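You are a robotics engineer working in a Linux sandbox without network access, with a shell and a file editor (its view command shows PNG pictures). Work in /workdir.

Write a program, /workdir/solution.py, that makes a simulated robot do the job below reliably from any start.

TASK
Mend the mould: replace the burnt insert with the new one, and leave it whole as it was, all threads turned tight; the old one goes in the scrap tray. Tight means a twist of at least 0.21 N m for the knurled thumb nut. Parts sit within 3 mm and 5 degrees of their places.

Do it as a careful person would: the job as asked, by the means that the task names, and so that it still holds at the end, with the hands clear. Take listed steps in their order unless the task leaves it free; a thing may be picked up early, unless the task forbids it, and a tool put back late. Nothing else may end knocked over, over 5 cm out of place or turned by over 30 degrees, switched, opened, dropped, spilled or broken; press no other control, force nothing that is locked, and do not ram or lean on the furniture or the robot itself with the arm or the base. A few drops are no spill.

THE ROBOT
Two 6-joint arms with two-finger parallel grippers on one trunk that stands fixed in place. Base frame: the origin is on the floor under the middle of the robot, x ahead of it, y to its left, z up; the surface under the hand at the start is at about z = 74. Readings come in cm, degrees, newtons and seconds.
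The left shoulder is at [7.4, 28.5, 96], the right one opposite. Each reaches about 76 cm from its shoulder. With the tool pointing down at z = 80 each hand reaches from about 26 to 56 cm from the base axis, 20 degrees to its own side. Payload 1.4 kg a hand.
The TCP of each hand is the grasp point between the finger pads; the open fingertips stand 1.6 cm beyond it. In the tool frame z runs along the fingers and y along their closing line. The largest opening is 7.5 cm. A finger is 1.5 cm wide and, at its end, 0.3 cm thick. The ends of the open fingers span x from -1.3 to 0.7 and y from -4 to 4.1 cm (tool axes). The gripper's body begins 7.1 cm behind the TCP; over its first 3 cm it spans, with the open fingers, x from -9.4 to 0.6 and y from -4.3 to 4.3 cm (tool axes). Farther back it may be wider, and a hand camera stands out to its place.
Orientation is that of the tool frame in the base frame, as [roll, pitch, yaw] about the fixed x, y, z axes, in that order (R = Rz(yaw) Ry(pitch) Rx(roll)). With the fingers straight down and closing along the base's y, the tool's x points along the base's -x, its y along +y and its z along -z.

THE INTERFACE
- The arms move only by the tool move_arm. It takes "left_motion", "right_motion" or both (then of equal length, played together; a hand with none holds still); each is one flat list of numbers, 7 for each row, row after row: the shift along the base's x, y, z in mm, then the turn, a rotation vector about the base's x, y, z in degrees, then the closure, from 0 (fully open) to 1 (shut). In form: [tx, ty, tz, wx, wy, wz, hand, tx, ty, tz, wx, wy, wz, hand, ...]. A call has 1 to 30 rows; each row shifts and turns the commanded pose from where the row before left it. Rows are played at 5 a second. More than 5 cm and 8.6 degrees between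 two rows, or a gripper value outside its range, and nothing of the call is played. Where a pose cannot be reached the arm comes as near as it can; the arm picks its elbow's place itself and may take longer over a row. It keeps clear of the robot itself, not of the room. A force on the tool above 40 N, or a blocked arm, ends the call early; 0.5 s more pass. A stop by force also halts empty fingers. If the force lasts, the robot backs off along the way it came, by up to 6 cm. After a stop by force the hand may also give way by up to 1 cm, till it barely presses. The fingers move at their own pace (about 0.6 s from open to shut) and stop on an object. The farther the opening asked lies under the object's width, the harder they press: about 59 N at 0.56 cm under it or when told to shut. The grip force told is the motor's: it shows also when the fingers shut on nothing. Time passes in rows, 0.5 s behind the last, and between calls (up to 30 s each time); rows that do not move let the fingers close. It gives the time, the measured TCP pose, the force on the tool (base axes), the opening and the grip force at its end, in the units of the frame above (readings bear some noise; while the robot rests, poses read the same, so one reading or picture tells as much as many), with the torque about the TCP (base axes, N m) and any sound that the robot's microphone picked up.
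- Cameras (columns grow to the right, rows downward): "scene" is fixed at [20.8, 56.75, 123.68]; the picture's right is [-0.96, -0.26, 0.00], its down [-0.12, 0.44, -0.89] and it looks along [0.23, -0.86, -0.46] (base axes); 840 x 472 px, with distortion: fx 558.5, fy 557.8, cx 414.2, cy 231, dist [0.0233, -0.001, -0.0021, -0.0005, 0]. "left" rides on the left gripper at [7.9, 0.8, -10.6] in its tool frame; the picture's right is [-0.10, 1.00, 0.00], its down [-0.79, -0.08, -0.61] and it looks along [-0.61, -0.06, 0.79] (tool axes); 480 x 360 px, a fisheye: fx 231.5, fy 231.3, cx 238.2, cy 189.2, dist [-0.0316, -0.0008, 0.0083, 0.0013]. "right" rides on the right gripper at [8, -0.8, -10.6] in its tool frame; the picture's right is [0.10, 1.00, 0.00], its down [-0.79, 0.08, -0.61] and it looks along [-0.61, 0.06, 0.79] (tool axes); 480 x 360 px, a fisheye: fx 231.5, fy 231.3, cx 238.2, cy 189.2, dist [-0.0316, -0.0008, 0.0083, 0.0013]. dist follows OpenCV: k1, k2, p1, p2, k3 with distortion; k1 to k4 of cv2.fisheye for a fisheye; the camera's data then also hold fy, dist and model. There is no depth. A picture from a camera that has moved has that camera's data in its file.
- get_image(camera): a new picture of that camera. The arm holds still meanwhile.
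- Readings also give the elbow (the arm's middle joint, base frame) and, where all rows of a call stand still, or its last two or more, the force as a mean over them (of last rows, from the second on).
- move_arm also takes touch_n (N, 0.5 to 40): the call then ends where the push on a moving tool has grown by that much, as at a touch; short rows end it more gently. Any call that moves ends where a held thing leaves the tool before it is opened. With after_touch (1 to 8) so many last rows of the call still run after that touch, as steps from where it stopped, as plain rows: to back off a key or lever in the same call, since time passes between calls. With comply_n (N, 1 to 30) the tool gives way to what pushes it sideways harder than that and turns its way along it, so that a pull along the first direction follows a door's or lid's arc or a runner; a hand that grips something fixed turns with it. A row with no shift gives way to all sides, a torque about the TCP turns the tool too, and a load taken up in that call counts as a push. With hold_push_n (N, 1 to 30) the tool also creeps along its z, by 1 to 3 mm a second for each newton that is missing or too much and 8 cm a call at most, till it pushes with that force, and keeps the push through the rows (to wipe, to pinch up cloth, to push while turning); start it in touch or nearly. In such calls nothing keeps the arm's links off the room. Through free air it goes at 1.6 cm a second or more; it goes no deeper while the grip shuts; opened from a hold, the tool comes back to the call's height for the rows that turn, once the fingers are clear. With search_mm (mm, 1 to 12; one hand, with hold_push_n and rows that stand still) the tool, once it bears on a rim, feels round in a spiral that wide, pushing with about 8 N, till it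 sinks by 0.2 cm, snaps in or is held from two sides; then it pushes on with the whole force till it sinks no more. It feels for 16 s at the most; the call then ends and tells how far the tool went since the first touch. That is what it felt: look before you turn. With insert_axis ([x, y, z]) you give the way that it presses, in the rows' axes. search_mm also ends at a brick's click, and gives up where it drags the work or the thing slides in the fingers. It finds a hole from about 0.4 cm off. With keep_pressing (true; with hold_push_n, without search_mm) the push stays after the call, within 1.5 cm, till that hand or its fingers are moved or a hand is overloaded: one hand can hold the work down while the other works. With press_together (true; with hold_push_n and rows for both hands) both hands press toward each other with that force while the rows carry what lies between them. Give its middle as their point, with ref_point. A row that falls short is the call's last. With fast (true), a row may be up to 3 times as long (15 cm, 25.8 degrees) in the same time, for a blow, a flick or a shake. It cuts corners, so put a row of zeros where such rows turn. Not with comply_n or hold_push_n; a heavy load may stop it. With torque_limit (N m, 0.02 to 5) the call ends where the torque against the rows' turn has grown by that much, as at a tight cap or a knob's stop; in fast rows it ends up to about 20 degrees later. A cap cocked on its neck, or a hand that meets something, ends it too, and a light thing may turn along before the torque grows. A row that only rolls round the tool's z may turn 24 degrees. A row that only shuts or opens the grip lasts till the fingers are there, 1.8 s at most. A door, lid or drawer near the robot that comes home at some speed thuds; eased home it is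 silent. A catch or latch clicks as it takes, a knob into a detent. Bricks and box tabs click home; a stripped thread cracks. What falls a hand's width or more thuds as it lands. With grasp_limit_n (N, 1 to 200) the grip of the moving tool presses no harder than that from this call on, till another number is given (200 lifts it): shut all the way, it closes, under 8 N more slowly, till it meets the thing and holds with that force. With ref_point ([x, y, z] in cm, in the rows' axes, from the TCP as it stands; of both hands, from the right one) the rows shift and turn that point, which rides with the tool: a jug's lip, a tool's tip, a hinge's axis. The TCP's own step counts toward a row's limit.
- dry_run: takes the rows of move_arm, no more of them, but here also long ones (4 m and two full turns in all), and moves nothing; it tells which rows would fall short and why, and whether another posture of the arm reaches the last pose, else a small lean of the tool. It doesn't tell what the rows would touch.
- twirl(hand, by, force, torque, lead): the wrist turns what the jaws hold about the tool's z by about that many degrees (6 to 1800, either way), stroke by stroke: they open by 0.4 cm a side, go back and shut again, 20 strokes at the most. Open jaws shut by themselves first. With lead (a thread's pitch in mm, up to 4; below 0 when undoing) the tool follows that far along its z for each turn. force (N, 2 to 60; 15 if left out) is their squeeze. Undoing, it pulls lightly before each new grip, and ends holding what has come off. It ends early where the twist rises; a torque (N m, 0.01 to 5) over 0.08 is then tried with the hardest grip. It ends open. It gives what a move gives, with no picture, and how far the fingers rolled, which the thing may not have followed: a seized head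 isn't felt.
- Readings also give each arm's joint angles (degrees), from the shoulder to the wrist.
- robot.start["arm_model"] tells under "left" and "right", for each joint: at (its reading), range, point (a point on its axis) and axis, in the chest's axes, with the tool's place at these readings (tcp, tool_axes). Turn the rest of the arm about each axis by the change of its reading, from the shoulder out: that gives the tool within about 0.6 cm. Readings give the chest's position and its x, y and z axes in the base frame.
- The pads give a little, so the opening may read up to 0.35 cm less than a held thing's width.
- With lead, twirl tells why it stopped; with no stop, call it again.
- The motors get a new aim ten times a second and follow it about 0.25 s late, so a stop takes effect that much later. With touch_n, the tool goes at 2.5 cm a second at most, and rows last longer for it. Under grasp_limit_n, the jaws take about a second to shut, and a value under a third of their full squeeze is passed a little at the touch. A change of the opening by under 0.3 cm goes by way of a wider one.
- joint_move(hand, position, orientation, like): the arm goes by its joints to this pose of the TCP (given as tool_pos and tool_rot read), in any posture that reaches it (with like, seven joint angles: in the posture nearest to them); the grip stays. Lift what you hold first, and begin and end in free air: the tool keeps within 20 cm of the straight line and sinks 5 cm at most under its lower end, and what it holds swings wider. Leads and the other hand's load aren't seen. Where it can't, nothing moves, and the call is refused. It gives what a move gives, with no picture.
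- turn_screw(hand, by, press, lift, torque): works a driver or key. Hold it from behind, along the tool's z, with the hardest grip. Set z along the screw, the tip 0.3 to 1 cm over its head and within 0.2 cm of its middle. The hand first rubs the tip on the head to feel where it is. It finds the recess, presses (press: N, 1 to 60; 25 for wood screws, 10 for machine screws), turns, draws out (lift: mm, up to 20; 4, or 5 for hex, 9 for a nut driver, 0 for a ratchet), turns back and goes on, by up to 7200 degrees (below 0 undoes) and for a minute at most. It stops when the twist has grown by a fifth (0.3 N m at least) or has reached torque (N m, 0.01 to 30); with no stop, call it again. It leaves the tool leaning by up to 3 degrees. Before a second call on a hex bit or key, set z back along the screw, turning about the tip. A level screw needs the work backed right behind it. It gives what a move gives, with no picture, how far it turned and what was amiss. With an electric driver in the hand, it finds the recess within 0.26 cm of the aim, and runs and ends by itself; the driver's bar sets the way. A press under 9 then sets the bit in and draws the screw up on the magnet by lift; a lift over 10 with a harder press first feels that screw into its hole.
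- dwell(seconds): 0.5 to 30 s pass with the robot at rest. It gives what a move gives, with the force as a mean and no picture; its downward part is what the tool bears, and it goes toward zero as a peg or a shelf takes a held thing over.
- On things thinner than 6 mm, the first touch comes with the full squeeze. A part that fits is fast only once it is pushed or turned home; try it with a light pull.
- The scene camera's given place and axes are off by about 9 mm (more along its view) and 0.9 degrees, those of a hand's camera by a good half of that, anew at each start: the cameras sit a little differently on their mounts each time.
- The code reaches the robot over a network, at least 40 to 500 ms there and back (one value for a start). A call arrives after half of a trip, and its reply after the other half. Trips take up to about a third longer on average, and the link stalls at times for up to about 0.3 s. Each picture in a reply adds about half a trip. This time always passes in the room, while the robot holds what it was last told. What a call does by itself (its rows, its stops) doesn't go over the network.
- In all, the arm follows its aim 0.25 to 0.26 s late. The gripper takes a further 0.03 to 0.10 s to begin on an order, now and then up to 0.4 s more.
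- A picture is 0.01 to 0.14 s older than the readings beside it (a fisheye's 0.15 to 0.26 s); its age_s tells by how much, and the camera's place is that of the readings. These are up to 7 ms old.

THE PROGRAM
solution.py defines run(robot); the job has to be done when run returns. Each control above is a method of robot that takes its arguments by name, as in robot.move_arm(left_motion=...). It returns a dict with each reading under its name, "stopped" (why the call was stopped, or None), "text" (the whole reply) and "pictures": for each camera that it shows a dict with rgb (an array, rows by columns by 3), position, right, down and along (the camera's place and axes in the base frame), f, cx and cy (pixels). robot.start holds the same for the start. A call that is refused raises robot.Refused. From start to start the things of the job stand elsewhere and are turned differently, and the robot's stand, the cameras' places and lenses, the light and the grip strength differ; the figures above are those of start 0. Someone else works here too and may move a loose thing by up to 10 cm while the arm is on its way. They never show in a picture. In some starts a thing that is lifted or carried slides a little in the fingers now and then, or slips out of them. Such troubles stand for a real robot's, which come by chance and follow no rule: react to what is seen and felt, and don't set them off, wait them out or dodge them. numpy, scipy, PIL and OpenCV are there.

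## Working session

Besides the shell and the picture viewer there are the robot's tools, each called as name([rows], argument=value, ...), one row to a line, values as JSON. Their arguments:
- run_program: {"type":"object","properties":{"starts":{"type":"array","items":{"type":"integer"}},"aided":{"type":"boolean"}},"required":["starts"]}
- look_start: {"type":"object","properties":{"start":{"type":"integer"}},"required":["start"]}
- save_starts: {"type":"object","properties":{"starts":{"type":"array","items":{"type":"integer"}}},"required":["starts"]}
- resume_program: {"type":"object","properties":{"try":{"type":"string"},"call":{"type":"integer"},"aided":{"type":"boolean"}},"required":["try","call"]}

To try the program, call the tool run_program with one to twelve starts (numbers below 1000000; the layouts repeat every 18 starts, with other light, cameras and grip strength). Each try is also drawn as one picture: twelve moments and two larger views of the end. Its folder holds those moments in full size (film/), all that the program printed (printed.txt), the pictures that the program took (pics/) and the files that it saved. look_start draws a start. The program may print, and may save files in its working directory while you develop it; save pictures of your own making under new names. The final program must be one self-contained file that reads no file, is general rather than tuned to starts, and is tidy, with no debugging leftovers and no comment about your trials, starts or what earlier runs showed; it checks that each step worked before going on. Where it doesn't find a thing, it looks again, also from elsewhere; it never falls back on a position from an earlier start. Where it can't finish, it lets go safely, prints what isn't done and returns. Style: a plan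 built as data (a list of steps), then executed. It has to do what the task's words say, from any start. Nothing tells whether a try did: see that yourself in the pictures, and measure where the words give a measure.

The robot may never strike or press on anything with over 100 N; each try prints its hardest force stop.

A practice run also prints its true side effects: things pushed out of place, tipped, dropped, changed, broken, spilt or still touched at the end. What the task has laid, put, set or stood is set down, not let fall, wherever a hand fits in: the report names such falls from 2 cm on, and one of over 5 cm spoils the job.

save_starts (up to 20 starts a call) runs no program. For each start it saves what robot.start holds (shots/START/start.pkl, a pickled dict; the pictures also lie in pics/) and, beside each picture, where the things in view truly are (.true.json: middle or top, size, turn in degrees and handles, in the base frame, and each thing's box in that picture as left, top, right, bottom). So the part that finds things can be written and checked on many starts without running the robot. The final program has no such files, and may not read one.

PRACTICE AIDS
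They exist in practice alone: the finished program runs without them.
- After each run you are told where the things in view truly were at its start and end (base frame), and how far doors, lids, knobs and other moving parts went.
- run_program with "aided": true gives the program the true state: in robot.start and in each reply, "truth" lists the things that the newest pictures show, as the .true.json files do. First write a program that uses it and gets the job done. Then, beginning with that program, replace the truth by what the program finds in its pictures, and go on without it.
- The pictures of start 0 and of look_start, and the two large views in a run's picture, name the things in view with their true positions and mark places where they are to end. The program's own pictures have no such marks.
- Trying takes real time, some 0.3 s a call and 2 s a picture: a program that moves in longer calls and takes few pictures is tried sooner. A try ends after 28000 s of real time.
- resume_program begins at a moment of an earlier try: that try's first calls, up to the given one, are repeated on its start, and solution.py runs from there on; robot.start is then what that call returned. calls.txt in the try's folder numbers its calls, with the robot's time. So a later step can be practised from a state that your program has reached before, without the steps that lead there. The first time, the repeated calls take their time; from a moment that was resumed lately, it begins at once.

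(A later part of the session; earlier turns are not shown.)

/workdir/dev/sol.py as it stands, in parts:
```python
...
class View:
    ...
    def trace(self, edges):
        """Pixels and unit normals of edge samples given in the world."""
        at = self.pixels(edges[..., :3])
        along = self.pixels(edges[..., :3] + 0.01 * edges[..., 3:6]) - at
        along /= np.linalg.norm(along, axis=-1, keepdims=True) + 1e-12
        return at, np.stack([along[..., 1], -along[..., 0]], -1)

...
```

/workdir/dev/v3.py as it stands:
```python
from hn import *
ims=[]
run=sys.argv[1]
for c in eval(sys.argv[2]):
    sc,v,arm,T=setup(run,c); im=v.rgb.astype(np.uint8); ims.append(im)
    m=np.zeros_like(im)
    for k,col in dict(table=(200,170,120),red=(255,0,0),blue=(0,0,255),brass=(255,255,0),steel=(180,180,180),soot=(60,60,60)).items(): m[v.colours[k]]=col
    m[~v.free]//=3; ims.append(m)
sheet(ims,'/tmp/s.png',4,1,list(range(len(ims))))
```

run_program(starts=[358,359,360,361,362,363,364,365,366,367,368,369], aided=true)

```text
start 358: the program ran to its end; ended at 1494 s after 596 calls; force stops 0; side effects: none; picture: runs/028_start358/film.png
truly, at the start (base frame, cm): insert middle [44.4, -4.5, 78.0], turned -90.0 degrees; insert middle [37.6, -18.4, 76.0], turned 87.0 degrees; insert middle [44.4, -19.5, 78.0], turned -90.0 degrees; insert middle [50.6, -4.5, 78.0], turned 90.0 degrees; insert middle [50.6, -12.0, 78.0], turned 90.0 degrees; insert middle [50.6, -19.5, 78.0], turned 90.0 degrees; clamp bar middle [47.5, -12.0, 80.3], turned -90.0 degrees; knurled thumb nut middle [47.5, 0.8, 80.1], turned -90.0 degrees; knurled thumb nut middle [47.5, -24.8, 80.1], turned -90.0 degrees; burnt insert middle [44.4, -12.0, 78.0], turned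 -90.0 degrees; mould scrap top [40.4, 12.4, 74.4], turned -86.0 degrees; lock pin middle [34.0, 68.1, 75.6], turned -90.0 degrees; jaw pad middle [25.5, 13.0, 75.7], turned -87.0 degrees; jaw pad middle [44.5, 68.5, 75.7], turned -90.0 degrees; scrap tray middle [40.4, 12.4, 75.5], turned -86.0 degrees; gripper jaw middle [54.0, 68.5, 78.6], turned -90.0 degrees
truly, at the end (base frame, cm): insert middle [44.4, -4.5, 78.0], turned -90.0 degrees; insert middle [44.4, -12.0, 78.0], turned -90.0 degrees; insert middle [44.4, -19.5, 78.0], turned -90.0 degrees; insert middle [50.6, -4.5, 78.0], turned 90.0 degrees; insert middle [50.6, -12.0, 78.0], turned 90.0 degrees; insert middle [50.6, -19.5, 78.0], turned 90.0 degrees; clamp bar middle [47.5, -11.9, 80.3], turned -90.0 degrees; knurled thumb nut middle [47.5, 0.8, 80.1], turned -96.0 degrees; knurled thumb nut middle [47.5, -24.8, 80.1], turned 155.0 degrees; burnt insert middle [40.6, 12.8, 76.4], turned -26.0 degrees; mould scrap top [40.4, 12.4, 74.4], turned -86.0 degrees; jaw pad middle [25.5, 13.0, 75.7], turned -87.0 degrees; scrap tray middle [40.4, 12.4, 75.5], turned -86.0 degrees; black-tipped post strap middle [45.3, -65.5, 75.9], turned 0.0 degrees; pasted negative plate middle [45.3, -73.5, 81.6], turned 0.0 degrees
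Trying to screw the left nut tight: the left arm let go for practice.
The left nut is turned with 0.56 N m.
Trying to screw the right nut tight: the right nut slipped out of the fingers.
Trying to screw the right nut tight: the right nut lies otherwise than it was seen before.
Trying to screw the right nut tight: the right nut is not where it was.
Trying to screw the right nut tight: the right nut is not where it was.
Trying to screw the right nut tight: the right nut lies otherwise than it was seen before.
Trying to screw the right nut tight: the right nut is not where it was.
Trying to screw the right nut tight: the fingers met something on the way down to the right nut.
Trying to screw the right nut tight: the right nut lies otherwise than it was seen before.
The right nut is turned with 0.46 N m.
done

start 359: the program ran to its end; ended at 1479 s after 658 calls; force stops 0; side effects: none; picture: runs/028_start359/film.png
truly, at the start (base frame, cm): insert middle [49.4, -9.5, 78.0], turned -90.0 degrees; insert middle [39.7, -41.9, 76.0], turned 12.0 degrees; insert middle [49.4, -24.5, 78.0], turned -90.0 degrees; insert middle [55.6, -9.5, 78.0], turned 90.0 degrees; insert middle [55.6, -17.0, 78.0], turned 90.0 degrees; insert middle [55.6, -24.5, 78.0], turned 90.0 degrees; clamp bar middle [52.5, -17.0, 80.3], turned -90.0 degrees; knurled thumb nut middle [52.5, -4.2, 80.1], turned -90.0 degrees; knurled thumb nut middle [52.5, -29.8, 80.1], turned -90.0 degrees; burnt insert middle [49.4, -17.0, 78.0], turned -90.0 degrees; mould scrap top [54.7, 13.5, 74.4], turned -102.0 degrees; jaw pad middle [30.5, 8.0, 75.7], turned -87.0 degrees; scrap tray middle [54.7, 13.5, 75.5], turned -102.0 degrees; black-tipped post strap middle [50.3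, -70.5, 75.9], turned 0.0 degrees; pasted negative plate middle [50.3, -78.5, 81.6], turned 0.0 degrees
truly, at the end (base frame, cm): insert middle [49.4, -9.5, 78.0], turned -90.0 degrees; insert middle [49.4, -17.0, 78.0], turned -90.0 degrees; insert middle [49.4, -24.5, 78.0], turned -90.0 degrees; insert middle [55.6, -9.5, 78.0], turned 90.0 degrees; insert middle [55.6, -17.0, 78.0], turned 90.0 degrees; clamp bar middle [52.5, -17.1, 80.3], turned -90.0 degrees; knurled thumb nut middle [52.5, -4.2, 80.1], turned -107.0 degrees; knurled thumb nut middle [52.5, -29.8, 80.1], turned -68.0 degrees; burnt insert middle [54.3, 13.4, 76.4], turned -102.0 degrees; mould scrap top [54.7, 13.5, 74.4], turned -102.0 degrees; jaw pad middle [30.5, 8.0, 75.7], turned -87.0 degrees; jaw pad middle [49.5, 63.5, 75.7], turned -90.0 degrees; scrap tray middle [54.7, 13.5, 75.5], turned -102.0 degrees; gripper jaw middle [59.0, 63.5, 78.6], turned -90.0 degrees
Trying to take off the right nut: the right arm let go for practice.
Trying to take off the left nut: the right arm let go for practice.
Trying to take off the left nut: the left nut does not come up.
Trying to lift off the clamp bar: the clamp bar slipped out of the fingers.
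Trying to put the burnt insert in the scrap tray: the burnt insert slipped out of the fingers.
Trying to screw the left nut tight: the left nut slipped out of the fingers.
The left nut is turned with 0.51 N m.
Trying to screw the right nut tight: the right nut slipped out of the fingers.
The right nut is turned with 0.49 N m.
done

start 360: the program ran to its end; ended at 1350 s after 557 calls; force stops 0; side effects: none; picture: runs/028_start360/film.png
truly, at the start (base frame, cm): insert middle [44.4, -9.5, 78.0], turned -90.0 degrees; insert middle [39.8, -40.1, 76.0], turned 35.0 degrees; insert middle [44.4, -24.5, 78.0], turned -90.0 degrees; insert middle [50.6, -9.5, 78.0], turned 90.0 degrees; insert middle [50.6, -17.0, 78.0], turned 90.0 degrees; insert middle [50.6, -24.5, 78.0], turned 90.0 degrees; clamp bar middle [47.5, -17.0, 80.3], turned -90.0 degrees; knurled thumb nut middle [47.5, -4.2, 80.1], turned -90.0 degrees; knurled thumb nut middle [47.5, -29.8, 80.1], turned -90.0 degrees; burnt insert middle [44.4, -17.0, 78.0], turned -90.0 degrees; mould scrap top [39.9, 7.4, 74.4], turned -72.0 degrees; jaw pad middle [25.5, 8.0, 75.7], turned -87.0 degrees; scrap tray middle [39.9, 7.4, 75.5], turned -72.0 degrees
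truly, at the end (base frame, cm): insert middle [44.4, -9.5, 78.0], turned -90.0 degrees; insert middle [44.3, -17.0, 78.0], turned -91.0 degrees; insert middle [44.4, -24.5, 78.0], turned -90.0 degrees; insert middle [50.6, -9.5, 78.0], turned 90.0 degrees; insert middle [50.6, -17.0, 78.0], turned 90.0 degrees; insert middle [50.6, -24.5, 78.0], turned 90.0 degrees; clamp bar middle [47.6, -17.0, 80.3], turned -90.0 degrees; knurled thumb nut middle [47.5, -4.2, 80.1], turned -46.0 degrees; knurled thumb nut middle [47.5, -29.8, 80.1], turned -10.0 degrees; burnt insert middle [40.0, 7.6, 76.4], turned -12.0 degrees; mould scrap top [39.9, 7.5, 74.4], turned -72.0 degrees; jaw pad middle [25.5, 8.0, 75.7], turned -87.0 degrees; scrap tray middle [39.9, 7.5, 75.5], turned -72.0 degrees; jaw pad middle [44.5, 63.5, 75.7], turned -90.0 degrees; gripper jaw middle [54.0, 63.5, 78.6], turned -90.0 degrees
Trying to screw the left nut tight: the left nut slipped out of the fingers.
Trying to screw the left nut tight: the left nut lies otherwise than it was seen before.
Trying to screw the left nut tight: the fingers met something on the way down to the left nut.
Trying to screw the left nut tight: the fingers met something on the way down to the left nut.
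Trying to screw the left nut tight: the left nut lies otherwise than it was seen before.
Trying to screw the left nut tight: the left nut is not where it was.
Trying to screw the left nut tight: the left nut lies otherwise than it was seen before.
Trying to screw the left nut tight: the left nut lies otherwise than it was seen before.
Trying to screw the left nut tight: the left nut lies otherwise than it was seen before.
The left nut is turned with 0.47 N m.
The right nut is turned with 0.58 N m.
done

start 361: the program ran to its end; ended at 946 s after 418 calls; force stops 0; side effects: none; picture: runs/028_start361/film.png
truly, at the start (base frame, cm): insert middle [44.4, -4.5, 78.0], turned -90.0 degrees; insert middle [38.0, -33.5, 76.0], turned 32.0 degrees; insert middle [44.4, -19.5, 78.0], turned -90.0 degrees; insert middle [50.6, -4.5, 78.0], turned 90.0 degrees; insert middle [50.6, -12.0, 78.0], turned 90.0 degrees; insert middle [50.6, -19.5, 78.0], turned 90.0 degrees; clamp bar middle [47.5, -12.0, 80.3], turned -90.0 degrees; knurled thumb nut middle [47.5, 0.8, 80.1], turned -90.0 degrees; knurled thumb nut middle [47.5, -24.8, 80.1], turned -90.0 degrees; burnt insert middle [44.4, -12.0, 78.0], turned -90.0 degrees; mould scrap top [43.5, 13.3, 74.4], turned 20.0 degrees; jaw pad middle [25.5, 13.0, 75.7], turned -87.0 degrees; scrap tray middle [43.5, 13.3, 75.5], turned 20.0 degrees
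truly, at the end (base frame, cm): insert middle [44.4, -4.5, 78.0], turned -90.0 degrees; insert middle [44.4, -12.0, 78.0], turned -90.0 degrees; insert middle [44.4, -19.5, 78.0], turned -90.0 degrees; insert middle [50.6, -4.5, 78.0], turned 90.0 degrees; insert middle [50.6, -12.0, 78.0], turned 90.0 degrees; insert middle [50.6, -19.5, 78.0], turned 90.0 degrees; clamp bar middle [47.4, -12.1, 80.3], turned -90.0 degrees; knurled thumb nut middle [47.5, 0.8, 80.1], turned -97.0 degrees; knurled thumb nut middle [47.5, -24.8, 80.1], turned -14.0 degrees; burnt insert middle [43.1, 12.7, 76.4], turned -40.0 degrees; mould scrap top [43.5, 13.3, 74.4], turned 20.0 degrees; jaw pad middle [25.5, 13.0, 75.7], turned -87.0 degrees; scrap tray middle [43.5, 13.3, 75.5], turned 20.0 degrees; lock pin middle [34.0, 68.1, 75.6], turned -90.0 degrees; black-tipped post strap middle [45.3, -65.5, 75.9], turned 0.0 degrees; jaw pad middle [44.5, 68.5, 75.7], turned -90.0 degrees
Trying to take off the right nut: the right nut slipped out of the fingers.
Trying to take off the left nut: the left nut slipped out of the fingers.
The left nut is turned with 0.46 N m.
The right nut is turned with 0.48 N m.
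done

start 362: the program ran to its end; ended at 870 s after 397 calls; force stops 0; side effects: none; picture: runs/028_start362/film.png
truly, at the start (base frame, cm): insert middle [44.4, 0.5, 78.0], turned -90.0 degrees; insert middle [33.9, -30.6, 76.0], turned 74.0 degrees; insert middle [44.4, -14.5, 78.0], turned -90.0 degrees; insert middle [50.6, 0.5, 78.0], turned 90.0 degrees; insert middle [50.6, -7.0, 78.0], turned 90.0 degrees; insert middle [50.6, -14.5, 78.0], turned 90.0 degrees; clamp bar middle [47.5, -7.0, 80.3], turned -90.0 degrees; knurled thumb nut middle [47.5, 5.8, 80.1], turned -90.0 degrees; knurled thumb nut middle [47.5, -19.8, 80.1], turned -90.0 degrees; burnt insert middle [44.4, -7.0, 78.0], turned -90.0 degrees; mould scrap top [44.4, 20.6, 74.4], turned -54.0 degrees; jaw pad middle [25.5, 18.0, 75.7], turned -87.0 degrees; scrap tray middle [44.4, 20.6, 75.5], turned -54.0 degrees
truly, at the end (base frame, cm): insert middle [44.4, 0.5, 78.0], turned -90.0 degrees; insert middle [44.4, -7.1, 78.0], turned -90.0 degrees; insert middle [44.4, -14.5, 78.0], turned -90.0 degrees; insert middle [50.6, 0.5, 78.0], turned 90.0 degrees; insert middle [50.6, -7.0, 78.0], turned 90.0 degrees; insert middle [50.6, -14.5, 78.0], turned 90.0 degrees; clamp bar middle [47.5, -7.0, 80.3], turned -90.0 degrees; knurled thumb nut middle [49.0, 12.9, 75.5], turned -141.0 degrees; knurled thumb nut middle [47.3, -28.4, 75.0], turned -64.0 degrees; burnt insert middle [44.4, 20.9, 76.4], turned -24.0 degrees; mould scrap top [44.4, 20.6, 74.4], turned -54.0 degrees; jaw pad middle [25.5, 18.0, 75.7], turned -87.0 degrees; scrap tray middle [44.4, 20.6, 75.5], turned -54.0 degrees; black-tipped post strap middle [45.3, -60.5, 75.9],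 turned 0.0 degrees; pasted negative plate middle [45.3, -68.5, 81.6], turned 0.0 degrees
Trying to take off the right nut: the right arm let go for practice.
Trying to take off the left nut: the left nut slipped out of the fingers.
Trying to fit the new insert: the new insert slipped out of the fingers.
Trying to put the clamp bar back: the clamp bar slipped out of the fingers.
Trying to screw the left nut tight: the left nut slipped out of the fingers.
Trying to screw the left nut tight: the left nut is not where it was.
Trying to screw the left nut tight: the left nut is not where it was.
Trying to screw the left nut tight: the left nut is not where it was.
Trying to screw the left nut tight: the left nut is not where it was.
Trying to screw the left nut tight: the left nut is not where it was.
Trying to screw the left nut tight: the left nut is not where it was.
Trying to screw the left nut tight: the left nut is not where it was.
Trying to screw the left nut tight: the left nut is not where it was.
Trying to screw the left nut tight: the left nut is not where it was.
FAILED at screw the left nut tight

start 363: the program ran to its end; ended at 1155 s after 542 calls; force stops 0; side effects: none; picture: runs/028_start363/film.png
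truly, at the start (base frame, cm): insert middle [49.4, -9.5, 78.0], turned -90.0 degrees; insert middle [45.7, -37.7, 76.0], turned -46.0 degrees; insert middle [49.4, -24.5, 78.0], turned -90.0 degrees; insert middle [55.6, -9.5, 78.0], turned 90.0 degrees; insert middle [55.6, -17.0, 78.0], turned 90.0 degrees; insert middle [55.6, -24.5, 78.0], turned 90.0 degrees; clamp bar middle [52.5, -17.0, 80.3], turned -90.0 degrees; knurled thumb nut middle [52.5, -4.2, 80.1], turned -90.0 degrees; knurled thumb nut middle [52.5, -29.8, 80.1], turned -90.0 degrees; burnt insert middle [49.4, -17.0, 78.0], turned -90.0 degrees; mould scrap top [60.6, 10.9, 74.4], turned -86.0 degrees; jaw pad middle [30.5, 8.0, 75.7], turned -87.0 degrees; scrap tray middle [60.6, 10.9, 75.5], turned -86.0 degrees
truly, at the end (base frame, cm): insert middle [49.4, -9.5, 78.0], turned -90.0 degrees; insert middle [49.4, -17.0, 78.0], turned -90.0 degrees; insert middle [49.4, -24.5, 78.0], turned -90.0 degrees; insert middle [55.6, -9.5, 78.0], turned 90.0 degrees; insert middle [55.6, -17.0, 78.0], turned 90.0 degrees; insert middle [55.6, -24.5, 78.0], turned 90.0 degrees; clamp bar middle [52.6, -16.9, 80.3], turned -90.0 degrees; knurled thumb nut middle [52.5, -4.2, 80.1], turned 46.0 degrees; knurled thumb nut middle [52.5, -29.8, 80.1], turned -17.0 degrees; burnt insert middle [60.4, 11.0, 76.4], turned 79.0 degrees; mould scrap top [60.6, 10.9, 74.4], turned -86.0 degrees; jaw pad middle [30.5, 8.0, 75.7], turned -87.0 degrees; jaw pad middle [49.5, 63.5, 75.7], turned -90.0 degrees
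Trying to take off the left nut: the right arm let go for practice.
Trying to put the clamp bar back: the clamp bar slipped out of the fingers.
The left nut is turned with 0.55 N m.
The right nut is turned with 0.47 N m.
done

start 364: the program ran to its end; ended at 1176 s after 525 calls; force stops 0; side effects: none; picture: runs/028_start364/film.png
truly, at the start (base frame, cm): insert middle [44.4, 0.5, 78.0], turned -90.0 degrees; insert middle [27.5, -11.8, 76.0], turned -57.0 degrees; insert middle [44.4, -14.5, 78.0], turned -90.0 degrees; insert middle [50.6, 0.5, 78.0], turned 90.0 degrees; insert middle [50.6, -7.0, 78.0], turned 90.0 degrees; insert middle [50.6, -14.5, 78.0], turned 90.0 degrees; clamp bar middle [47.5, -7.0, 80.3], turned -90.0 degrees; knurled thumb nut middle [47.5, 5.8, 80.1], turned -90.0 degrees; knurled thumb nut middle [47.5, -19.8, 80.1], turned -90.0 degrees; burnt insert middle [44.4, -7.0, 78.0], turned -90.0 degrees; mould scrap top [49.1, 24.0, 74.4], turned -128.0 degrees; jaw pad middle [25.5, 18.0, 75.7], turned -87.0 degrees; scrap tray middle [49.1, 24.0, 75.5], turned -128.0 degrees; leaflet middle [74.2, -13.0, 87.3], turned -90.0 degrees
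truly, at the end (base frame, cm): insert middle [44.4, 0.5, 78.0], turned -90.0 degrees; insert middle [44.4, -7.0, 78.0], turned -90.0 degrees; insert middle [44.4, -14.5, 78.0], turned -90.0 degrees; insert middle [50.6, 0.5, 78.0], turned 90.0 degrees; insert middle [50.6, -7.0, 78.0], turned 90.0 degrees; insert middle [50.6, -14.5, 78.0], turned 90.0 degrees; clamp bar middle [47.5, -7.1, 80.3], turned -90.0 degrees; knurled thumb nut middle [47.5, 5.8, 80.1], turned 53.0 degrees; knurled thumb nut middle [47.5, -19.8, 80.1], turned 98.0 degrees; burnt insert middle [49.4, 24.2, 76.4], turned -24.0 degrees; mould scrap top [49.1, 24.0, 74.4], turned -128.0 degrees; jaw pad middle [25.5, 18.0, 75.7], turned -87.0 degrees; scrap tray middle [49.1, 24.0, 75.5], turned -128.0 degrees; black-tipped post strap middle [45.3, -60.5, 75.9], turned 0.0 degrees; pasted negative plate middle [45.3, -68.5, 81.6], turned 0.0 degrees; pasted negative plate middle [45.3, -72.1, 81.6], turned 0.0 degrees
Trying to take off the left nut: the left nut slipped out of the fingers.
Trying to screw the left nut tight: the left nut slipped out of the fingers.
The left nut is turned with 0.58 N m.
Trying to screw the right nut tight: the right arm let go for practice.
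The right nut is turned with 0.53 N m.
done

start 365: the program ran to its end; ended at 1144 s after 527 calls; force stops 0; side effects: none; picture: runs/028_start365/film.png
truly, at the start (base frame, cm): insert middle [44.4, 0.5, 78.0], turned -90.0 degrees; insert middle [34.4, -25.0, 76.0], turned 161.0 degrees; insert middle [44.4, -14.5, 78.0], turned -90.0 degrees; insert middle [50.6, 0.5, 78.0], turned 90.0 degrees; insert middle [50.6, -7.0, 78.0], turned 90.0 degrees; insert middle [50.6, -14.5, 78.0], turned 90.0 degrees; clamp bar middle [47.5, -7.0, 80.3], turned -90.0 degrees; knurled thumb nut middle [47.5, 5.8, 80.1], turned -90.0 degrees; knurled thumb nut middle [47.5, -19.8, 80.1], turned -90.0 degrees; burnt insert middle [44.4, -7.0, 78.0], turned -90.0 degrees; mould scrap top [48.4, 24.8, 74.4], turned -113.0 degrees; jaw pad middle [25.5, 18.0, 75.7], turned -87.0 degrees; scrap tray middle [48.4, 24.8, 75.5], turned -113.0 degrees
truly, at the end (base frame, cm): insert middle [44.4, 0.5, 78.0], turned -90.0 degrees; insert middle [44.4, -7.0, 78.0], turned -90.0 degrees; insert middle [44.4, -14.5, 78.0], turned -90.0 degrees; insert middle [50.6, 0.5, 78.0], turned 90.0 degrees; insert middle [50.6, -7.0, 78.0], turned 90.0 degrees; insert middle [50.6, -14.5, 78.0], turned 90.0 degrees; clamp bar middle [47.4, -7.0, 80.3], turned -90.0 degrees; knurled thumb nut middle [47.5, 5.8, 80.1], turned 116.0 degrees; knurled thumb nut middle [47.5, -19.8, 80.1], turned -12.0 degrees; burnt insert middle [48.9, 25.2, 76.4], turned -10.0 degrees; mould scrap top [48.6, 25.1, 74.4], turned -115.0 degrees; jaw pad middle [25.5, 18.0, 75.7], turned -87.0 degrees; scrap tray middle [48.6, 25.1, 75.5], turned -115.0 degrees; black-tipped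 post strap middle [45.3, -60.5, 75.9], turned 0.0 degrees; pasted negative plate middle [45.3, -68.5, 81.6], turned 0.0 degrees
Trying to take off the right nut: the right nut slipped out of the fingers.
Trying to take off the left nut: the left arm let go for practice.
Trying to put the clamp bar back: the clamp bar slipped out of the fingers.
Trying to screw the left nut tight: the left nut slipped out of the fingers.
Trying to screw the left nut tight: the left nut has slid in the fingers.
The left nut is turned with 0.46 N m.
Trying to screw the right nut tight: the right nut slipped out of the fingers.
The right nut is turned with 0.52 N m.
done

start 366: the program ran to its end; ended at 1398 s after 541 calls; force stops 0; side effects: none; picture: runs/028_start366/film.png
truly, at the start (base frame, cm): insert middle [44.4, 5.5, 78.0], turned -90.0 degrees; insert middle [52.1, -25.7, 76.0], turned 160.0 degrees; insert middle [44.4, -9.5, 78.0], turned -90.0 degrees; insert middle [50.6, 5.5, 78.0], turned 90.0 degrees; insert middle [50.6, -2.0, 78.0], turned 90.0 degrees; insert middle [50.6, -9.5, 78.0], turned 90.0 degrees; clamp bar middle [47.5, -2.0, 80.3], turned -90.0 degrees; knurled thumb nut middle [47.5, 10.8, 80.1], turned -90.0 degrees; knurled thumb nut middle [47.5, -14.8, 80.1], turned -90.0 degrees; burnt insert middle [44.4, -2.0, 78.0], turned -90.0 degrees; mould scrap top [39.0, 20.3, 74.4], turned -93.0 degrees; jaw pad middle [25.5, 23.0, 75.7], turned -87.0 degrees; scrap tray middle [39.0, 20.3, 75.5], turned -93.0 degrees
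truly, at the end (base frame, cm): insert middle [44.4, 5.5, 78.0], turned -90.0 degrees; insert middle [44.4, -2.1, 78.0], turned -90.0 degrees; insert middle [44.4, -9.5, 78.0], turned -90.0 degrees; insert middle [50.6, 5.5, 78.0], turned 90.0 degrees; insert middle [50.6, -2.0, 78.0], turned 90.0 degrees; insert middle [50.6, -9.5, 78.0], turned 90.0 degrees; clamp bar middle [47.5, -2.1, 80.3], turned -90.0 degrees; knurled thumb nut middle [47.5, 10.8, 80.1], turned 45.0 degrees; knurled thumb nut middle [47.5, -14.8, 80.1], turned 4.0 degrees; burnt insert middle [38.9, 20.2, 76.4], turned 177.0 degrees; mould scrap top [39.0, 20.3, 74.4], turned -93.0 degrees; jaw pad middle [25.5, 23.0, 75.7], turned -87.0 degrees; scrap tray middle [39.0, 20.3, 75.5], turned -93.0 degrees; black-tipped post strap middle [45.3, -55.5, 75.9], turned 0.0 degrees; pasted negative plate middle [45.3, -63.5, 81.6], turned 0.0 degrees; pasted negative plate middle [45.3, -67.1, 81.6], turned 0.0 degrees
Trying to take off the left nut: the left nut slipped out of the fingers.
Trying to put the clamp bar back: the clamp bar slipped out of the fingers.
Trying to put the clamp bar back: the place for the clamp bar is taken.
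Trying to screw the left nut tight: the left arm let go for practice.
The left nut is turned with 0.55 N m.
Trying to screw the right nut tight: the right arm let go for practice.
The right nut is turned with 0.56 N m.
done

start 367: the program ran to its end; ended at 1284 s after 477 calls; force stops 0; side effects: none; picture: runs/028_start367/film.png
truly, at the start (base frame, cm): insert middle [44.4, 5.5, 78.0], turned -90.0 degrees; insert middle [32.6, 7.8, 76.0], turned 75.0 degrees; insert middle [44.4, -9.5, 78.0], turned -90.0 degrees; insert middle [50.6, 5.5, 78.0], turned 90.0 degrees; insert middle [50.6, -2.0, 78.0], turned 90.0 degrees; insert middle [50.6, -9.5, 78.0], turned 90.0 degrees; clamp bar middle [47.5, -2.0, 80.3], turned -90.0 degrees; knurled thumb nut middle [47.5, 10.8, 80.1], turned -90.0 degrees; knurled thumb nut middle [47.5, -14.8, 80.1], turned -90.0 degrees; burnt insert middle [44.4, -2.0, 78.0], turned -90.0 degrees; mould scrap top [39.4, 27.9, 74.4], turned -117.0 degrees; jaw pad middle [25.5, 23.0, 75.7], turned -87.0 degrees; scrap tray middle [39.4, 27.9, 75.5], turned -117.0 degrees
truly, at the end (base frame, cm): insert middle [44.4, 5.5, 78.0], turned -90.0 degrees; insert middle [32.6, 7.8, 76.0], turned 75.0 degrees; insert middle [44.4, -9.5, 78.0], turned -90.0 degrees; insert middle [50.6, 5.5, 78.0], turned 90.0 degrees; insert middle [50.7, -2.0, 78.0], turned 90.0 degrees; insert middle [50.6, -9.5, 78.0], turned 90.0 degrees; clamp bar middle [32.3, -14.9, 76.0], turned -90.0 degrees; knurled thumb nut middle [48.8, 19.9, 75.0], turned -52.0 degrees; knurled thumb nut middle [46.9, -24.4, 75.0], turned -71.0 degrees; burnt insert middle [44.1, -1.5, 79.7], turned -142.0 degrees; mould scrap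 top [39.4, 27.9, 74.4], turned -117.0 degrees; jaw pad middle [25.5, 23.0, 75.7], turned -87.0 degrees; scrap tray middle [39.4, 27.9, 75.5], turned -117.0 degrees; black-tipped post strap middle [45.3, -55.5, 75.9], turned 0.0 degrees; pasted negative plate middle [45.3, -63.5, 81.6], turned 0.0 degrees; pasted negative plate middle [45.3, -67.1, 81.6], turned 0.0 degrees
Trying to take off the left nut: the left nut slipped out of the fingers.
Trying to put the burnt insert in the scrap tray: the burnt insert slipped out of the fingers.
Trying to put the burnt insert in the scrap tray: the burnt insert is nowhere to be seen.
Trying to put the burnt insert in the scrap tray: the burnt insert lies otherwise than it was seen before.
Trying to put the burnt insert in the scrap tray: the burnt insert is not where it was.
Trying to put the burnt insert in the scrap tray: the burnt insert is not where it was.
Trying to put the burnt insert in the scrap tray: the burnt insert is not where it was.
Trying to put the burnt insert in the scrap tray: the burnt insert is nowhere to be seen.
Trying to put the burnt insert in the scrap tray: the burnt insert does not come up.
Trying to put the burnt insert in the scrap tray: the burnt insert is not where it was.
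Trying to put the burnt insert in the scrap tray: the burnt insert is nowhere to be seen.
FAILED at put the burnt insert in the scrap tray

start 368: the program ran to its end; ended at 1085 s after 484 calls; force stops 0; side effects: none; picture: runs/028_start368/film.png
truly, at the start (base frame, cm): insert middle [44.4, -4.5, 78.0], turned -90.0 degrees; insert middle [42.1, -34.0, 76.0], turned 64.0 degrees; insert middle [44.4, -19.5, 78.0], turned -90.0 degrees; insert middle [50.6, -4.5, 78.0], turned 90.0 degrees; insert middle [50.6, -12.0, 78.0], turned 90.0 degrees; insert middle [50.6, -19.5, 78.0], turned 90.0 degrees; clamp bar middle [47.5, -12.0, 80.3], turned -90.0 degrees; knurled thumb nut middle [47.5, 0.8, 80.1], turned -90.0 degrees; knurled thumb nut middle [47.5, -24.8, 80.1], turned -90.0 degrees; burnt insert middle [44.4, -12.0, 78.0], turned -90.0 degrees; mould scrap top [57.2, 14.5, 74.4], turned -80.0 degrees; jaw pad middle [25.5, 13.0, 75.7], turned -87.0 degrees; scrap tray middle [57.2, 14.5, 75.5], turned -80.0 degrees; leaflet middle [67.8, -18.0, 87.3], turned -95.0 degrees
truly, at the end (base frame, cm): insert middle [44.4, -4.5, 78.0], turned -90.0 degrees; insert middle [44.4, -12.0, 78.0], turned -91.0 degrees; insert middle [44.4, -19.5, 78.0], turned -90.0 degrees; insert middle [50.6, -4.5, 78.0], turned 90.0 degrees; insert middle [50.6, -12.0, 78.0], turned 90.0 degrees; insert middle [50.6, -19.5, 78.0], turned 90.0 degrees; clamp bar middle [47.5, -12.1, 80.3], turned -90.0 degrees; knurled thumb nut middle [47.5, 0.8, 80.1], turned -97.0 degrees; burnt insert middle [57.0, 14.5, 76.4], turned -95.0 degrees; mould scrap top [57.2, 14.5, 74.4], turned -80.0 degrees; jaw pad middle [25.5, 13.0, 75.7], turned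 -87.0 degrees; scrap tray middle [57.2, 14.5, 75.5], turned -80.0 degrees; black-tipped post strap middle [45.3, -65.5, 75.9], turned 0.0 degrees; gripper jaw middle [54.0, 68.5, 78.6], turned -90.0 degrees
The left nut is turned with 0.58 N m.
The right nut is turned with 0.61 N m.
done

start 369: the program ran to its end; ended at 1308 s after 593 calls; force stops 0; side effects: none; picture: runs/028_start369/film.png
truly, at the start (base frame, cm): insert middle [44.4, -9.5, 78.0], turned -90.0 degrees; insert middle [29.1, -36.0, 76.0], turned 31.0 degrees; insert middle [44.4, -24.5, 78.0], turned -90.0 degrees; insert middle [50.6, -9.5, 78.0], turned 90.0 degrees; insert middle [50.6, -17.0, 78.0], turned 90.0 degrees; insert middle [50.6, -24.5, 78.0], turned 90.0 degrees; clamp bar middle [47.5, -17.0, 80.3], turned -90.0 degrees; knurled thumb nut middle [47.5, -4.2, 80.1], turned -90.0 degrees; knurled thumb nut middle [47.5, -29.8, 80.1], turned -90.0 degrees; burnt insert middle [44.4, -17.0, 78.0], turned -90.0 degrees; mould scrap top [50.4, 15.1, 74.4], turned -64.0 degrees; jaw pad middle [25.5, 8.0, 75.7], turned -86.0 degrees; scrap tray middle [50.4, 15.1, 75.5], turned -64.0 degrees
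truly, at the end (base frame, cm): insert middle [44.4, -9.5, 78.0], turned -90.0 degrees; insert middle [44.3, -17.0, 78.0], turned -90.0 degrees; insert middle [44.4, -24.5, 78.0], turned -90.0 degrees; insert middle [50.6, -9.5, 78.0], turned 90.0 degrees; insert middle [50.6, -17.0, 78.0], turned 90.0 degrees; insert middle [50.6, -24.5, 78.0], turned 90.0 degrees; clamp bar middle [47.6, -17.0, 80.3], turned -90.0 degrees; knurled thumb nut middle [39.3, 3.9, 75.0], turned -32.0 degrees; knurled thumb nut middle [46.4, -38.5, 75.0], turned -62.0 degrees; burnt insert middle [51.0, 14.9, 76.4], turned 142.0 degrees; mould scrap top [51.2, 14.9, 74.4], turned -66.0 degrees; lock pin middle [34.0, 63.1, 75.6], turned -90.0 degrees; jaw pad middle [25.5, 8.0, 75.7], turned -86.0 degrees; jaw pad middle [44.5, 63.5, 75.7], turned -90.0 degrees; scrap tray middle [51.2, 14.9, 75.5], turned -66.0 degrees; gripper jaw middle [54.0, 63.5, 78.6], turned -90.0 degrees
Trying to take off the right nut: the right arm let go for practice.
Trying to take off the left nut: the left nut slipped out of the fingers.
Trying to take off the left nut: the fingers met something on the way down to the left nut.
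Trying to put the clamp bar back: the clamp bar slipped out of the fingers.
Trying to screw the left nut tight: the left nut is not where it was.
Trying to screw the left nut tight: the left nut lies otherwise than it was seen before.
Trying to screw the left nut tight: the left nut lies otherwise than it was seen before.
Trying to screw the left nut tight: the left nut is not where it was.
Trying to screw the left nut tight: the left nut lies otherwise than it was seen before.
Trying to screw the left nut tight: the left nut lies otherwise than it was seen before.
Trying to screw the left nut tight: the left nut slipped out of the fingers.
Trying to screw the left nut tight: the left nut lies otherwise than it was seen before.
Trying to screw the left nut tight: the fingers did not close on the left nut.
Trying to screw the left nut tight: the left nut has slid in the fingers.
FAILED at screw the left nut tight
```

```bash
cd /workdir/dev && f(){ grep -a "INJECT\|righting\|set_down\|locate\|TROUBLE\|clasp\|lift ->\|approach ->" ../runs/028_start$1/trace.txt | awk -v a=$2 -v b=$3 '{c=substr($2,2)+0} c>=a && c<=b' | sed 's/knurled//; s/  */ /g; s/locate -> //; s/\[\(left\|right\) nut true//' | cut -c1-170; }; grep -a INJECT ../runs/028_start{358,360,362,369,367}/trace.txt | cut -c9-120; echo 362; f 362 340 372 | head -30
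```

```text
028_start358/trace.txt: 720.2 c298   INJECT left nut [48.21  0.53 79.7 ] yaw 35 tilt 0
028_start358/trace.txt:1001.4 c412   INJECT right nut [ 46.39 -26.18  81.54] yaw 94 tilt 0
028_start360/trace.txt: 629.9 c270   INJECT left nut [41.01 -0.98 80.13] yaw 100 tilt 0
028_start362/trace.txt: 183.8 c82 INJECT right nut [ 47.87 -19.35  79.84] yaw 114 tilt 0
028_start362/trace.txt: 388.4 c165 INJECT left nut [46.76  6.14 82.12] yaw 72 tilt 0
028_start362/trace.txt: 620.5 c275   INJECT new insert [44.34 -6.78 78.5 ] yaw 3 tilt -0
028_start362/trace.txt: 662.4 c296   INJECT clamp bar [47.25 -6.48 80.5 ] yaw 3 tilt -0
028_start362/trace.txt: 715.9 c321   INJECT left nut [46.93  6.38 82.26] yaw 72 tilt -0
028_start369/trace.txt: 173.6 c81 INJECT right nut [ 48.5  -29.32  79.83] yaw 101 tilt -0
028_start369/trace.txt: 365.5 c164   INJECT left nut [45.23 -2.59 81.21] yaw 133 tilt 0
028_start369/trace.txt: 723.1 c325   INJECT clamp bar [ 34.04 -14.24  78.56] yaw 3 tilt -0
028_start369/trace.txt:1008.5 c461   INJECT left nut [42.64 31.6  78.09] yaw 55 tilt -78
028_start367/trace.txt: 340.4 c139 INJECT left nut [48.2  11.21 79.79] yaw 71 tilt -0
028_start367/trace.txt: 464.2 c201 INJECT burnt insert [44.3  -1.16 79.4 ] yaw -2 tilt 1
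362
 757.2 c341 left nut False 0.88 < A0.48 A0.48>  [49.0, 12.9, 75.5] yaw -141.0 tilt 90 est-true [ 0.05 -0.11 -0.07] lean 93.7]
 757.2 c341 TROUBLE the left nut is not where it was
 764.1 c344 left nut True 0.90 < T0.56 L0.93>  [49.0, 12.9, 75.5] yaw -141.0 tilt 90 est-true [ 0.07 -0.08 -0.1 ] lean 92.4]
 764.1 c344 righting -> left nut left cost 25.9 from [47.69 13.71 75.98] yaw -48 tilt 38 to [55.97 24.08 75.9 ] yaw 112 tilt -36 lean 92>18
 769.8 c347 left nut False 0.90 < A0.50 A0.49>  [49.0, 12.9, 75.5] yaw -141.0 tilt 90 est-true [ 0.07 -0.08 -0.1 ] lean 92.4]
 769.8 c347 TROUBLE the left nut is not where it was
 778.0 c351 left nut True 0.89 < T0.64 L0.92>  [49.0, 12.9, 75.5] yaw -141.0 tilt 90 est-true [ 0.07 -0.06 -0.1 ] lean 92.1]
 778.0 c351 righting -> left nut left cost 30.8 from [47.4 14.05 76.02] yaw -48 tilt 32 to [56. 24.01 76.33] yaw 112 tilt -42 lean 92>18
 783.4 c354 left nut False 0.89 < A0.56 A0.64 L0.35>  [49.0, 12.9, 75.5] yaw -141.0 tilt 90 est-true [ 0.07 -0.06 -0.1 ] lean 92.1]
 783.4 c354 TROUBLE the left nut is not where it was
 789.0 c357 left nut True 0.87 < T0.61 L0.90>  [49.0, 12.9, 75.5] yaw -141.0 tilt 90 est-true [ 0.08 -0.07 -0.1 ] lean 92.4]
 789.0 c357 righting -> left nut left cost 35.7 from [47.7 13.72 75.98] yaw -48 tilt 38 to [55.97 24.08 75.9 ] yaw 112 tilt -36 lean 92>18
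 793.9 c360 left nut False 0.87 < A0.46 A0.51>  [49.0, 12.9, 75.5] yaw -141.0 tilt 90 est-true [ 0.08 -0.07 -0.1 ] lean 92.4]
 793.9 c360 TROUBLE the left nut is not where it was
 799.6 c363 left nut True 0.90 < T0.66 L0.93>  [49.0, 12.9, 75.5] yaw -141.0 tilt 90 est-true [ 0.07 -0.06 -0.1 ] lean 92.5]
 799.6 c363 righting -> left nut left cost 40.9 from [47.39 14.04 76.02] yaw -47 tilt 32 to [56. 24.01 76.33] yaw 113 tilt -42 lean 92>18
 804.8 c366 left nut False 0.90 < A0.55 A0.51>  [49.0, 12.9, 75.5] yaw -141.0 tilt 90 est-true [ 0.07 -0.06 -0.1 ] lean 92.5]
 804.8 c366 TROUBLE the left nut is not where it was
 811.9 c370 left nut True 0.72 < T0.59 L0.75>  [49.0, 12.9, 75.5] yaw -141.0 tilt 90 est-true [ 0.14 0.01 -0.18] lean 42.8]
 815.0 c372 left nut True 0.87 < A0.57 T0.61 T0.58 L0.91 L0.67>  [49.0, 12.9, 75.5] yaw -141.0 tilt 90 est-true [ 0.01 -0.04 -0.11] lean 91.9]
 815.0 c372 righting -> left nut left cost 46.0 from [47.3 14.11 75.96] yaw -48 tilt 38 to [56.03 23.94 76.38] yaw 112 tilt -36 lean 92>18
```

```bash
cd /workdir/dev && cat > tf.sh <<'E'
#!/bin/bash
# tf.sh RUN from to : filtered trace
grep -a "INJECT\|righting\|set_down\|locate\|TROUBLE\|clasp\|lift ->\|approach ->" /workdir/runs/$1/trace.txt | awk -v a=$2 -v b=$3 '{c=substr($2,2)+0} c>=a && c<=b' | sed 's/knurled//; s/  */ /g; s/locate -> //; s/\[\(left nut\|right nut\|burnt insert\|new insert\|clamp bar\) true//' | cut -d' ' -f2- | sed 's/^[0-9.]* c/c/' | cut -c1-${4:-150}
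E
chmod +x tf.sh; python3 v3.py 028_start362 "[344,347,354,351]"; echo 360; ./tf.sh 028_start360 270 345 | head -48
```

```text
360
c270 INJECT left nut [41.01 -0.98 80.13] yaw 100 tilt 0
c272 TROUBLE the left nut slipped out of the fingers
c277 left nut True 0.88 < T0.87 L0.94>  [34.4, -4.8, 75.0] yaw -176.0 tilt 180 est-true [0.02 0.01 0.07] lean 179.5]
c277 righting -> left nut right cost 30.4 from [34.35 -5.04 75.98] yaw -82 tilt -30 to [ 40.04 -38.2 76.08] yaw -80 tilt 46 lean 180>104
c280 left nut True 0.84 < A0.85 T0.79 L0.87>  [34.4, -4.8, 75.0] yaw -176.0 tilt 180 est-true [0.02 0.03 0.07] lean 179.3]
c282 left nut True 0.83 < A0.86 T0.74 L0.86>  [34.4, -4.8, 75.0] yaw -176.0 tilt 180 est-true [0.01 0.02 0.07] lean 179.3]
c283 approach -> miss [-0.05 -0.05 -0.16 -0.24 -0.05 -0.36]
c284 clasp -> w 2.82 46.9N  [34.5, -4.8, 75.1] yaw -177.0 tilt 180 est-true [-0.09 0.02 -0.03] lean 179.3]
c286 lift -> True  [34.4, -4.9, 77.7] yaw -177.0 tilt 179 est-true [ 0.05 0.04 -0.08] lean 178.7]
c286 set_down left nut [ 40. -38. 75.83] yaw -80 tilt 76
c292 left nut True 0.81 < N0.58 L0.85>  [39.7, -38.7, 75.5] yaw -172.0 tilt 90 est-true [ 0.07 -0.13 -0.06] lean 90.8]
c295 left nut True 0.80 < T0.79 L0.83>  [39.7, -38.7, 75.5] yaw -172.0 tilt 90 est-true [ 0.44 -0.26 -0.24] lean 45.4]
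c297 left nut True 0.82 < A0.77 T0.79 T0.56 L0.85 L0.79>  [39.7, -38.7, 75.5] yaw -172.0 tilt 90 est-true [ 0.29 -0.1 -0.4 ] lean 178.1]
c297 righting -> left nut right cost 28.1 from [ 40.27 -39. 76.01] yaw -64 tilt -31 to [ 40.04 -38.2 76.08] yaw -80 tilt 46 lean 178>104
c300 left nut True 0.89 < A0.71 T0.73 L0.92>  [39.7, -38.7, 75.5] yaw -172.0 tilt 90 est-true [-0.02 -0.07 -0.13] lean 88.8]
c300 TROUBLE the left nut lies otherwise than it was seen before
c301 righting -> left nut right cost 17.1 from [ 39.98 -39.5 76.12] yaw -81 tilt -41 to [ 37.89 -37.28 75.91] yaw -82 tilt 48 lean 89>0
c304 left nut True 0.91 < A0.94 T0.66 L0.93 L0.48>  [39.7, -38.7, 75.5] yaw -172.0 tilt 90 est-true [-0. 0.01 -0.1 ] lean 91.5]
c306 left nut True 0.89 < A0.91 T0.64 L0.92 L0.72>  [39.7, -38.7, 75.5] yaw -172.0 tilt 90 est-true [ 0.01 0.01 -0.07] lean 94.1]
c307 TROUBLE the fingers met something on the way down to the left nut
c311 left nut True 0.78 < T0.77 L0.82>  [39.7, -38.7, 75.5] yaw -172.0 tilt 90 est-true [ 0.24 0.03 -0.26] lean 49.2]
c313 left nut False 0.78 < A0.79 T0.74 L0.79>  [39.7, -38.7, 75.5] yaw -172.0 tilt 90 est-true [ 0.24 0.03 -0.26] lean 49.2]
c315 left nut True 0.89 < A0.75 T0.81 L0.92>  [39.7, -38.7, 75.5] yaw -172.0 tilt 90 est-true [ 0.05 -0.14 -0.09] lean 87.5]
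c315 righting -> left nut right cost 22.2 from [ 40.03 -39.56 76.18] yaw -82 tilt -40 to [ 37.89 -37.28 75.91] yaw -82 tilt 48 lean 88>0
c318 left nut True 0.91 < A0.94 T0.67 L0.94 L0.49>  [39.7, -38.7, 75.5] yaw -172.0 tilt 90 est-true [ 0.02 -0.01 -0.1 ] lean 90.7]
c320 left nut True 0.88 < A0.90 T0.55 L0.91 L0.82>  [39.7, -38.7, 75.5] yaw -172.0 tilt 90 est-true [-0.03 0.02 -0.09] lean 93.0]
c321 TROUBLE the fingers met something on the way down to the left nut
c325 left nut True 0.76 < T0.75 L0.80>  [39.7, -38.7, 75.5] yaw -172.0 tilt 90 est-true [ 0.02 -0.24 0.2 ] lean 137.1]
c327 left nut True 0.78 < A0.80 T0.74 T0.62 L0.82 L0.71>  [39.7, -38.7, 75.5] yaw -172.0 tilt 90 est-true [ 0.37 -0.04 -0.42] lean 179.0]
c329 left nut True 0.84 < A0.84 T0.84 L0.83>  [39.7, -38.7, 75.5] yaw -172.0 tilt 90 est-true [ 0.09 -0.33 -0.45] lean 0.0]
c339 left nut True 0.89 < T0.63 T0.63 L0.93>  [39.7, -38.7, 75.5] yaw -172.0 tilt 90 est-true [ 0.13 -0.01 -0.06] lean 90.0]
c339 TROUBLE the left nut lies otherwise than it was seen before
c340 righting -> left nut right cost 23.5 from [ 39.99 -39.39 76.2 ] yaw -82 tilt -36 to [ 39.55 -37.98 76.06] yaw -2 tilt 44 lean 90>10
c343 left nut False 0.89 < A0.60 T0.67 L0.71 L0.69>  [39.7, -38.7, 75.5] yaw -172.0 tilt 90 est-true [ 0.13 -0.01 -0.06] lean 90.0]
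c343 TROUBLE the left nut is not where it was
```

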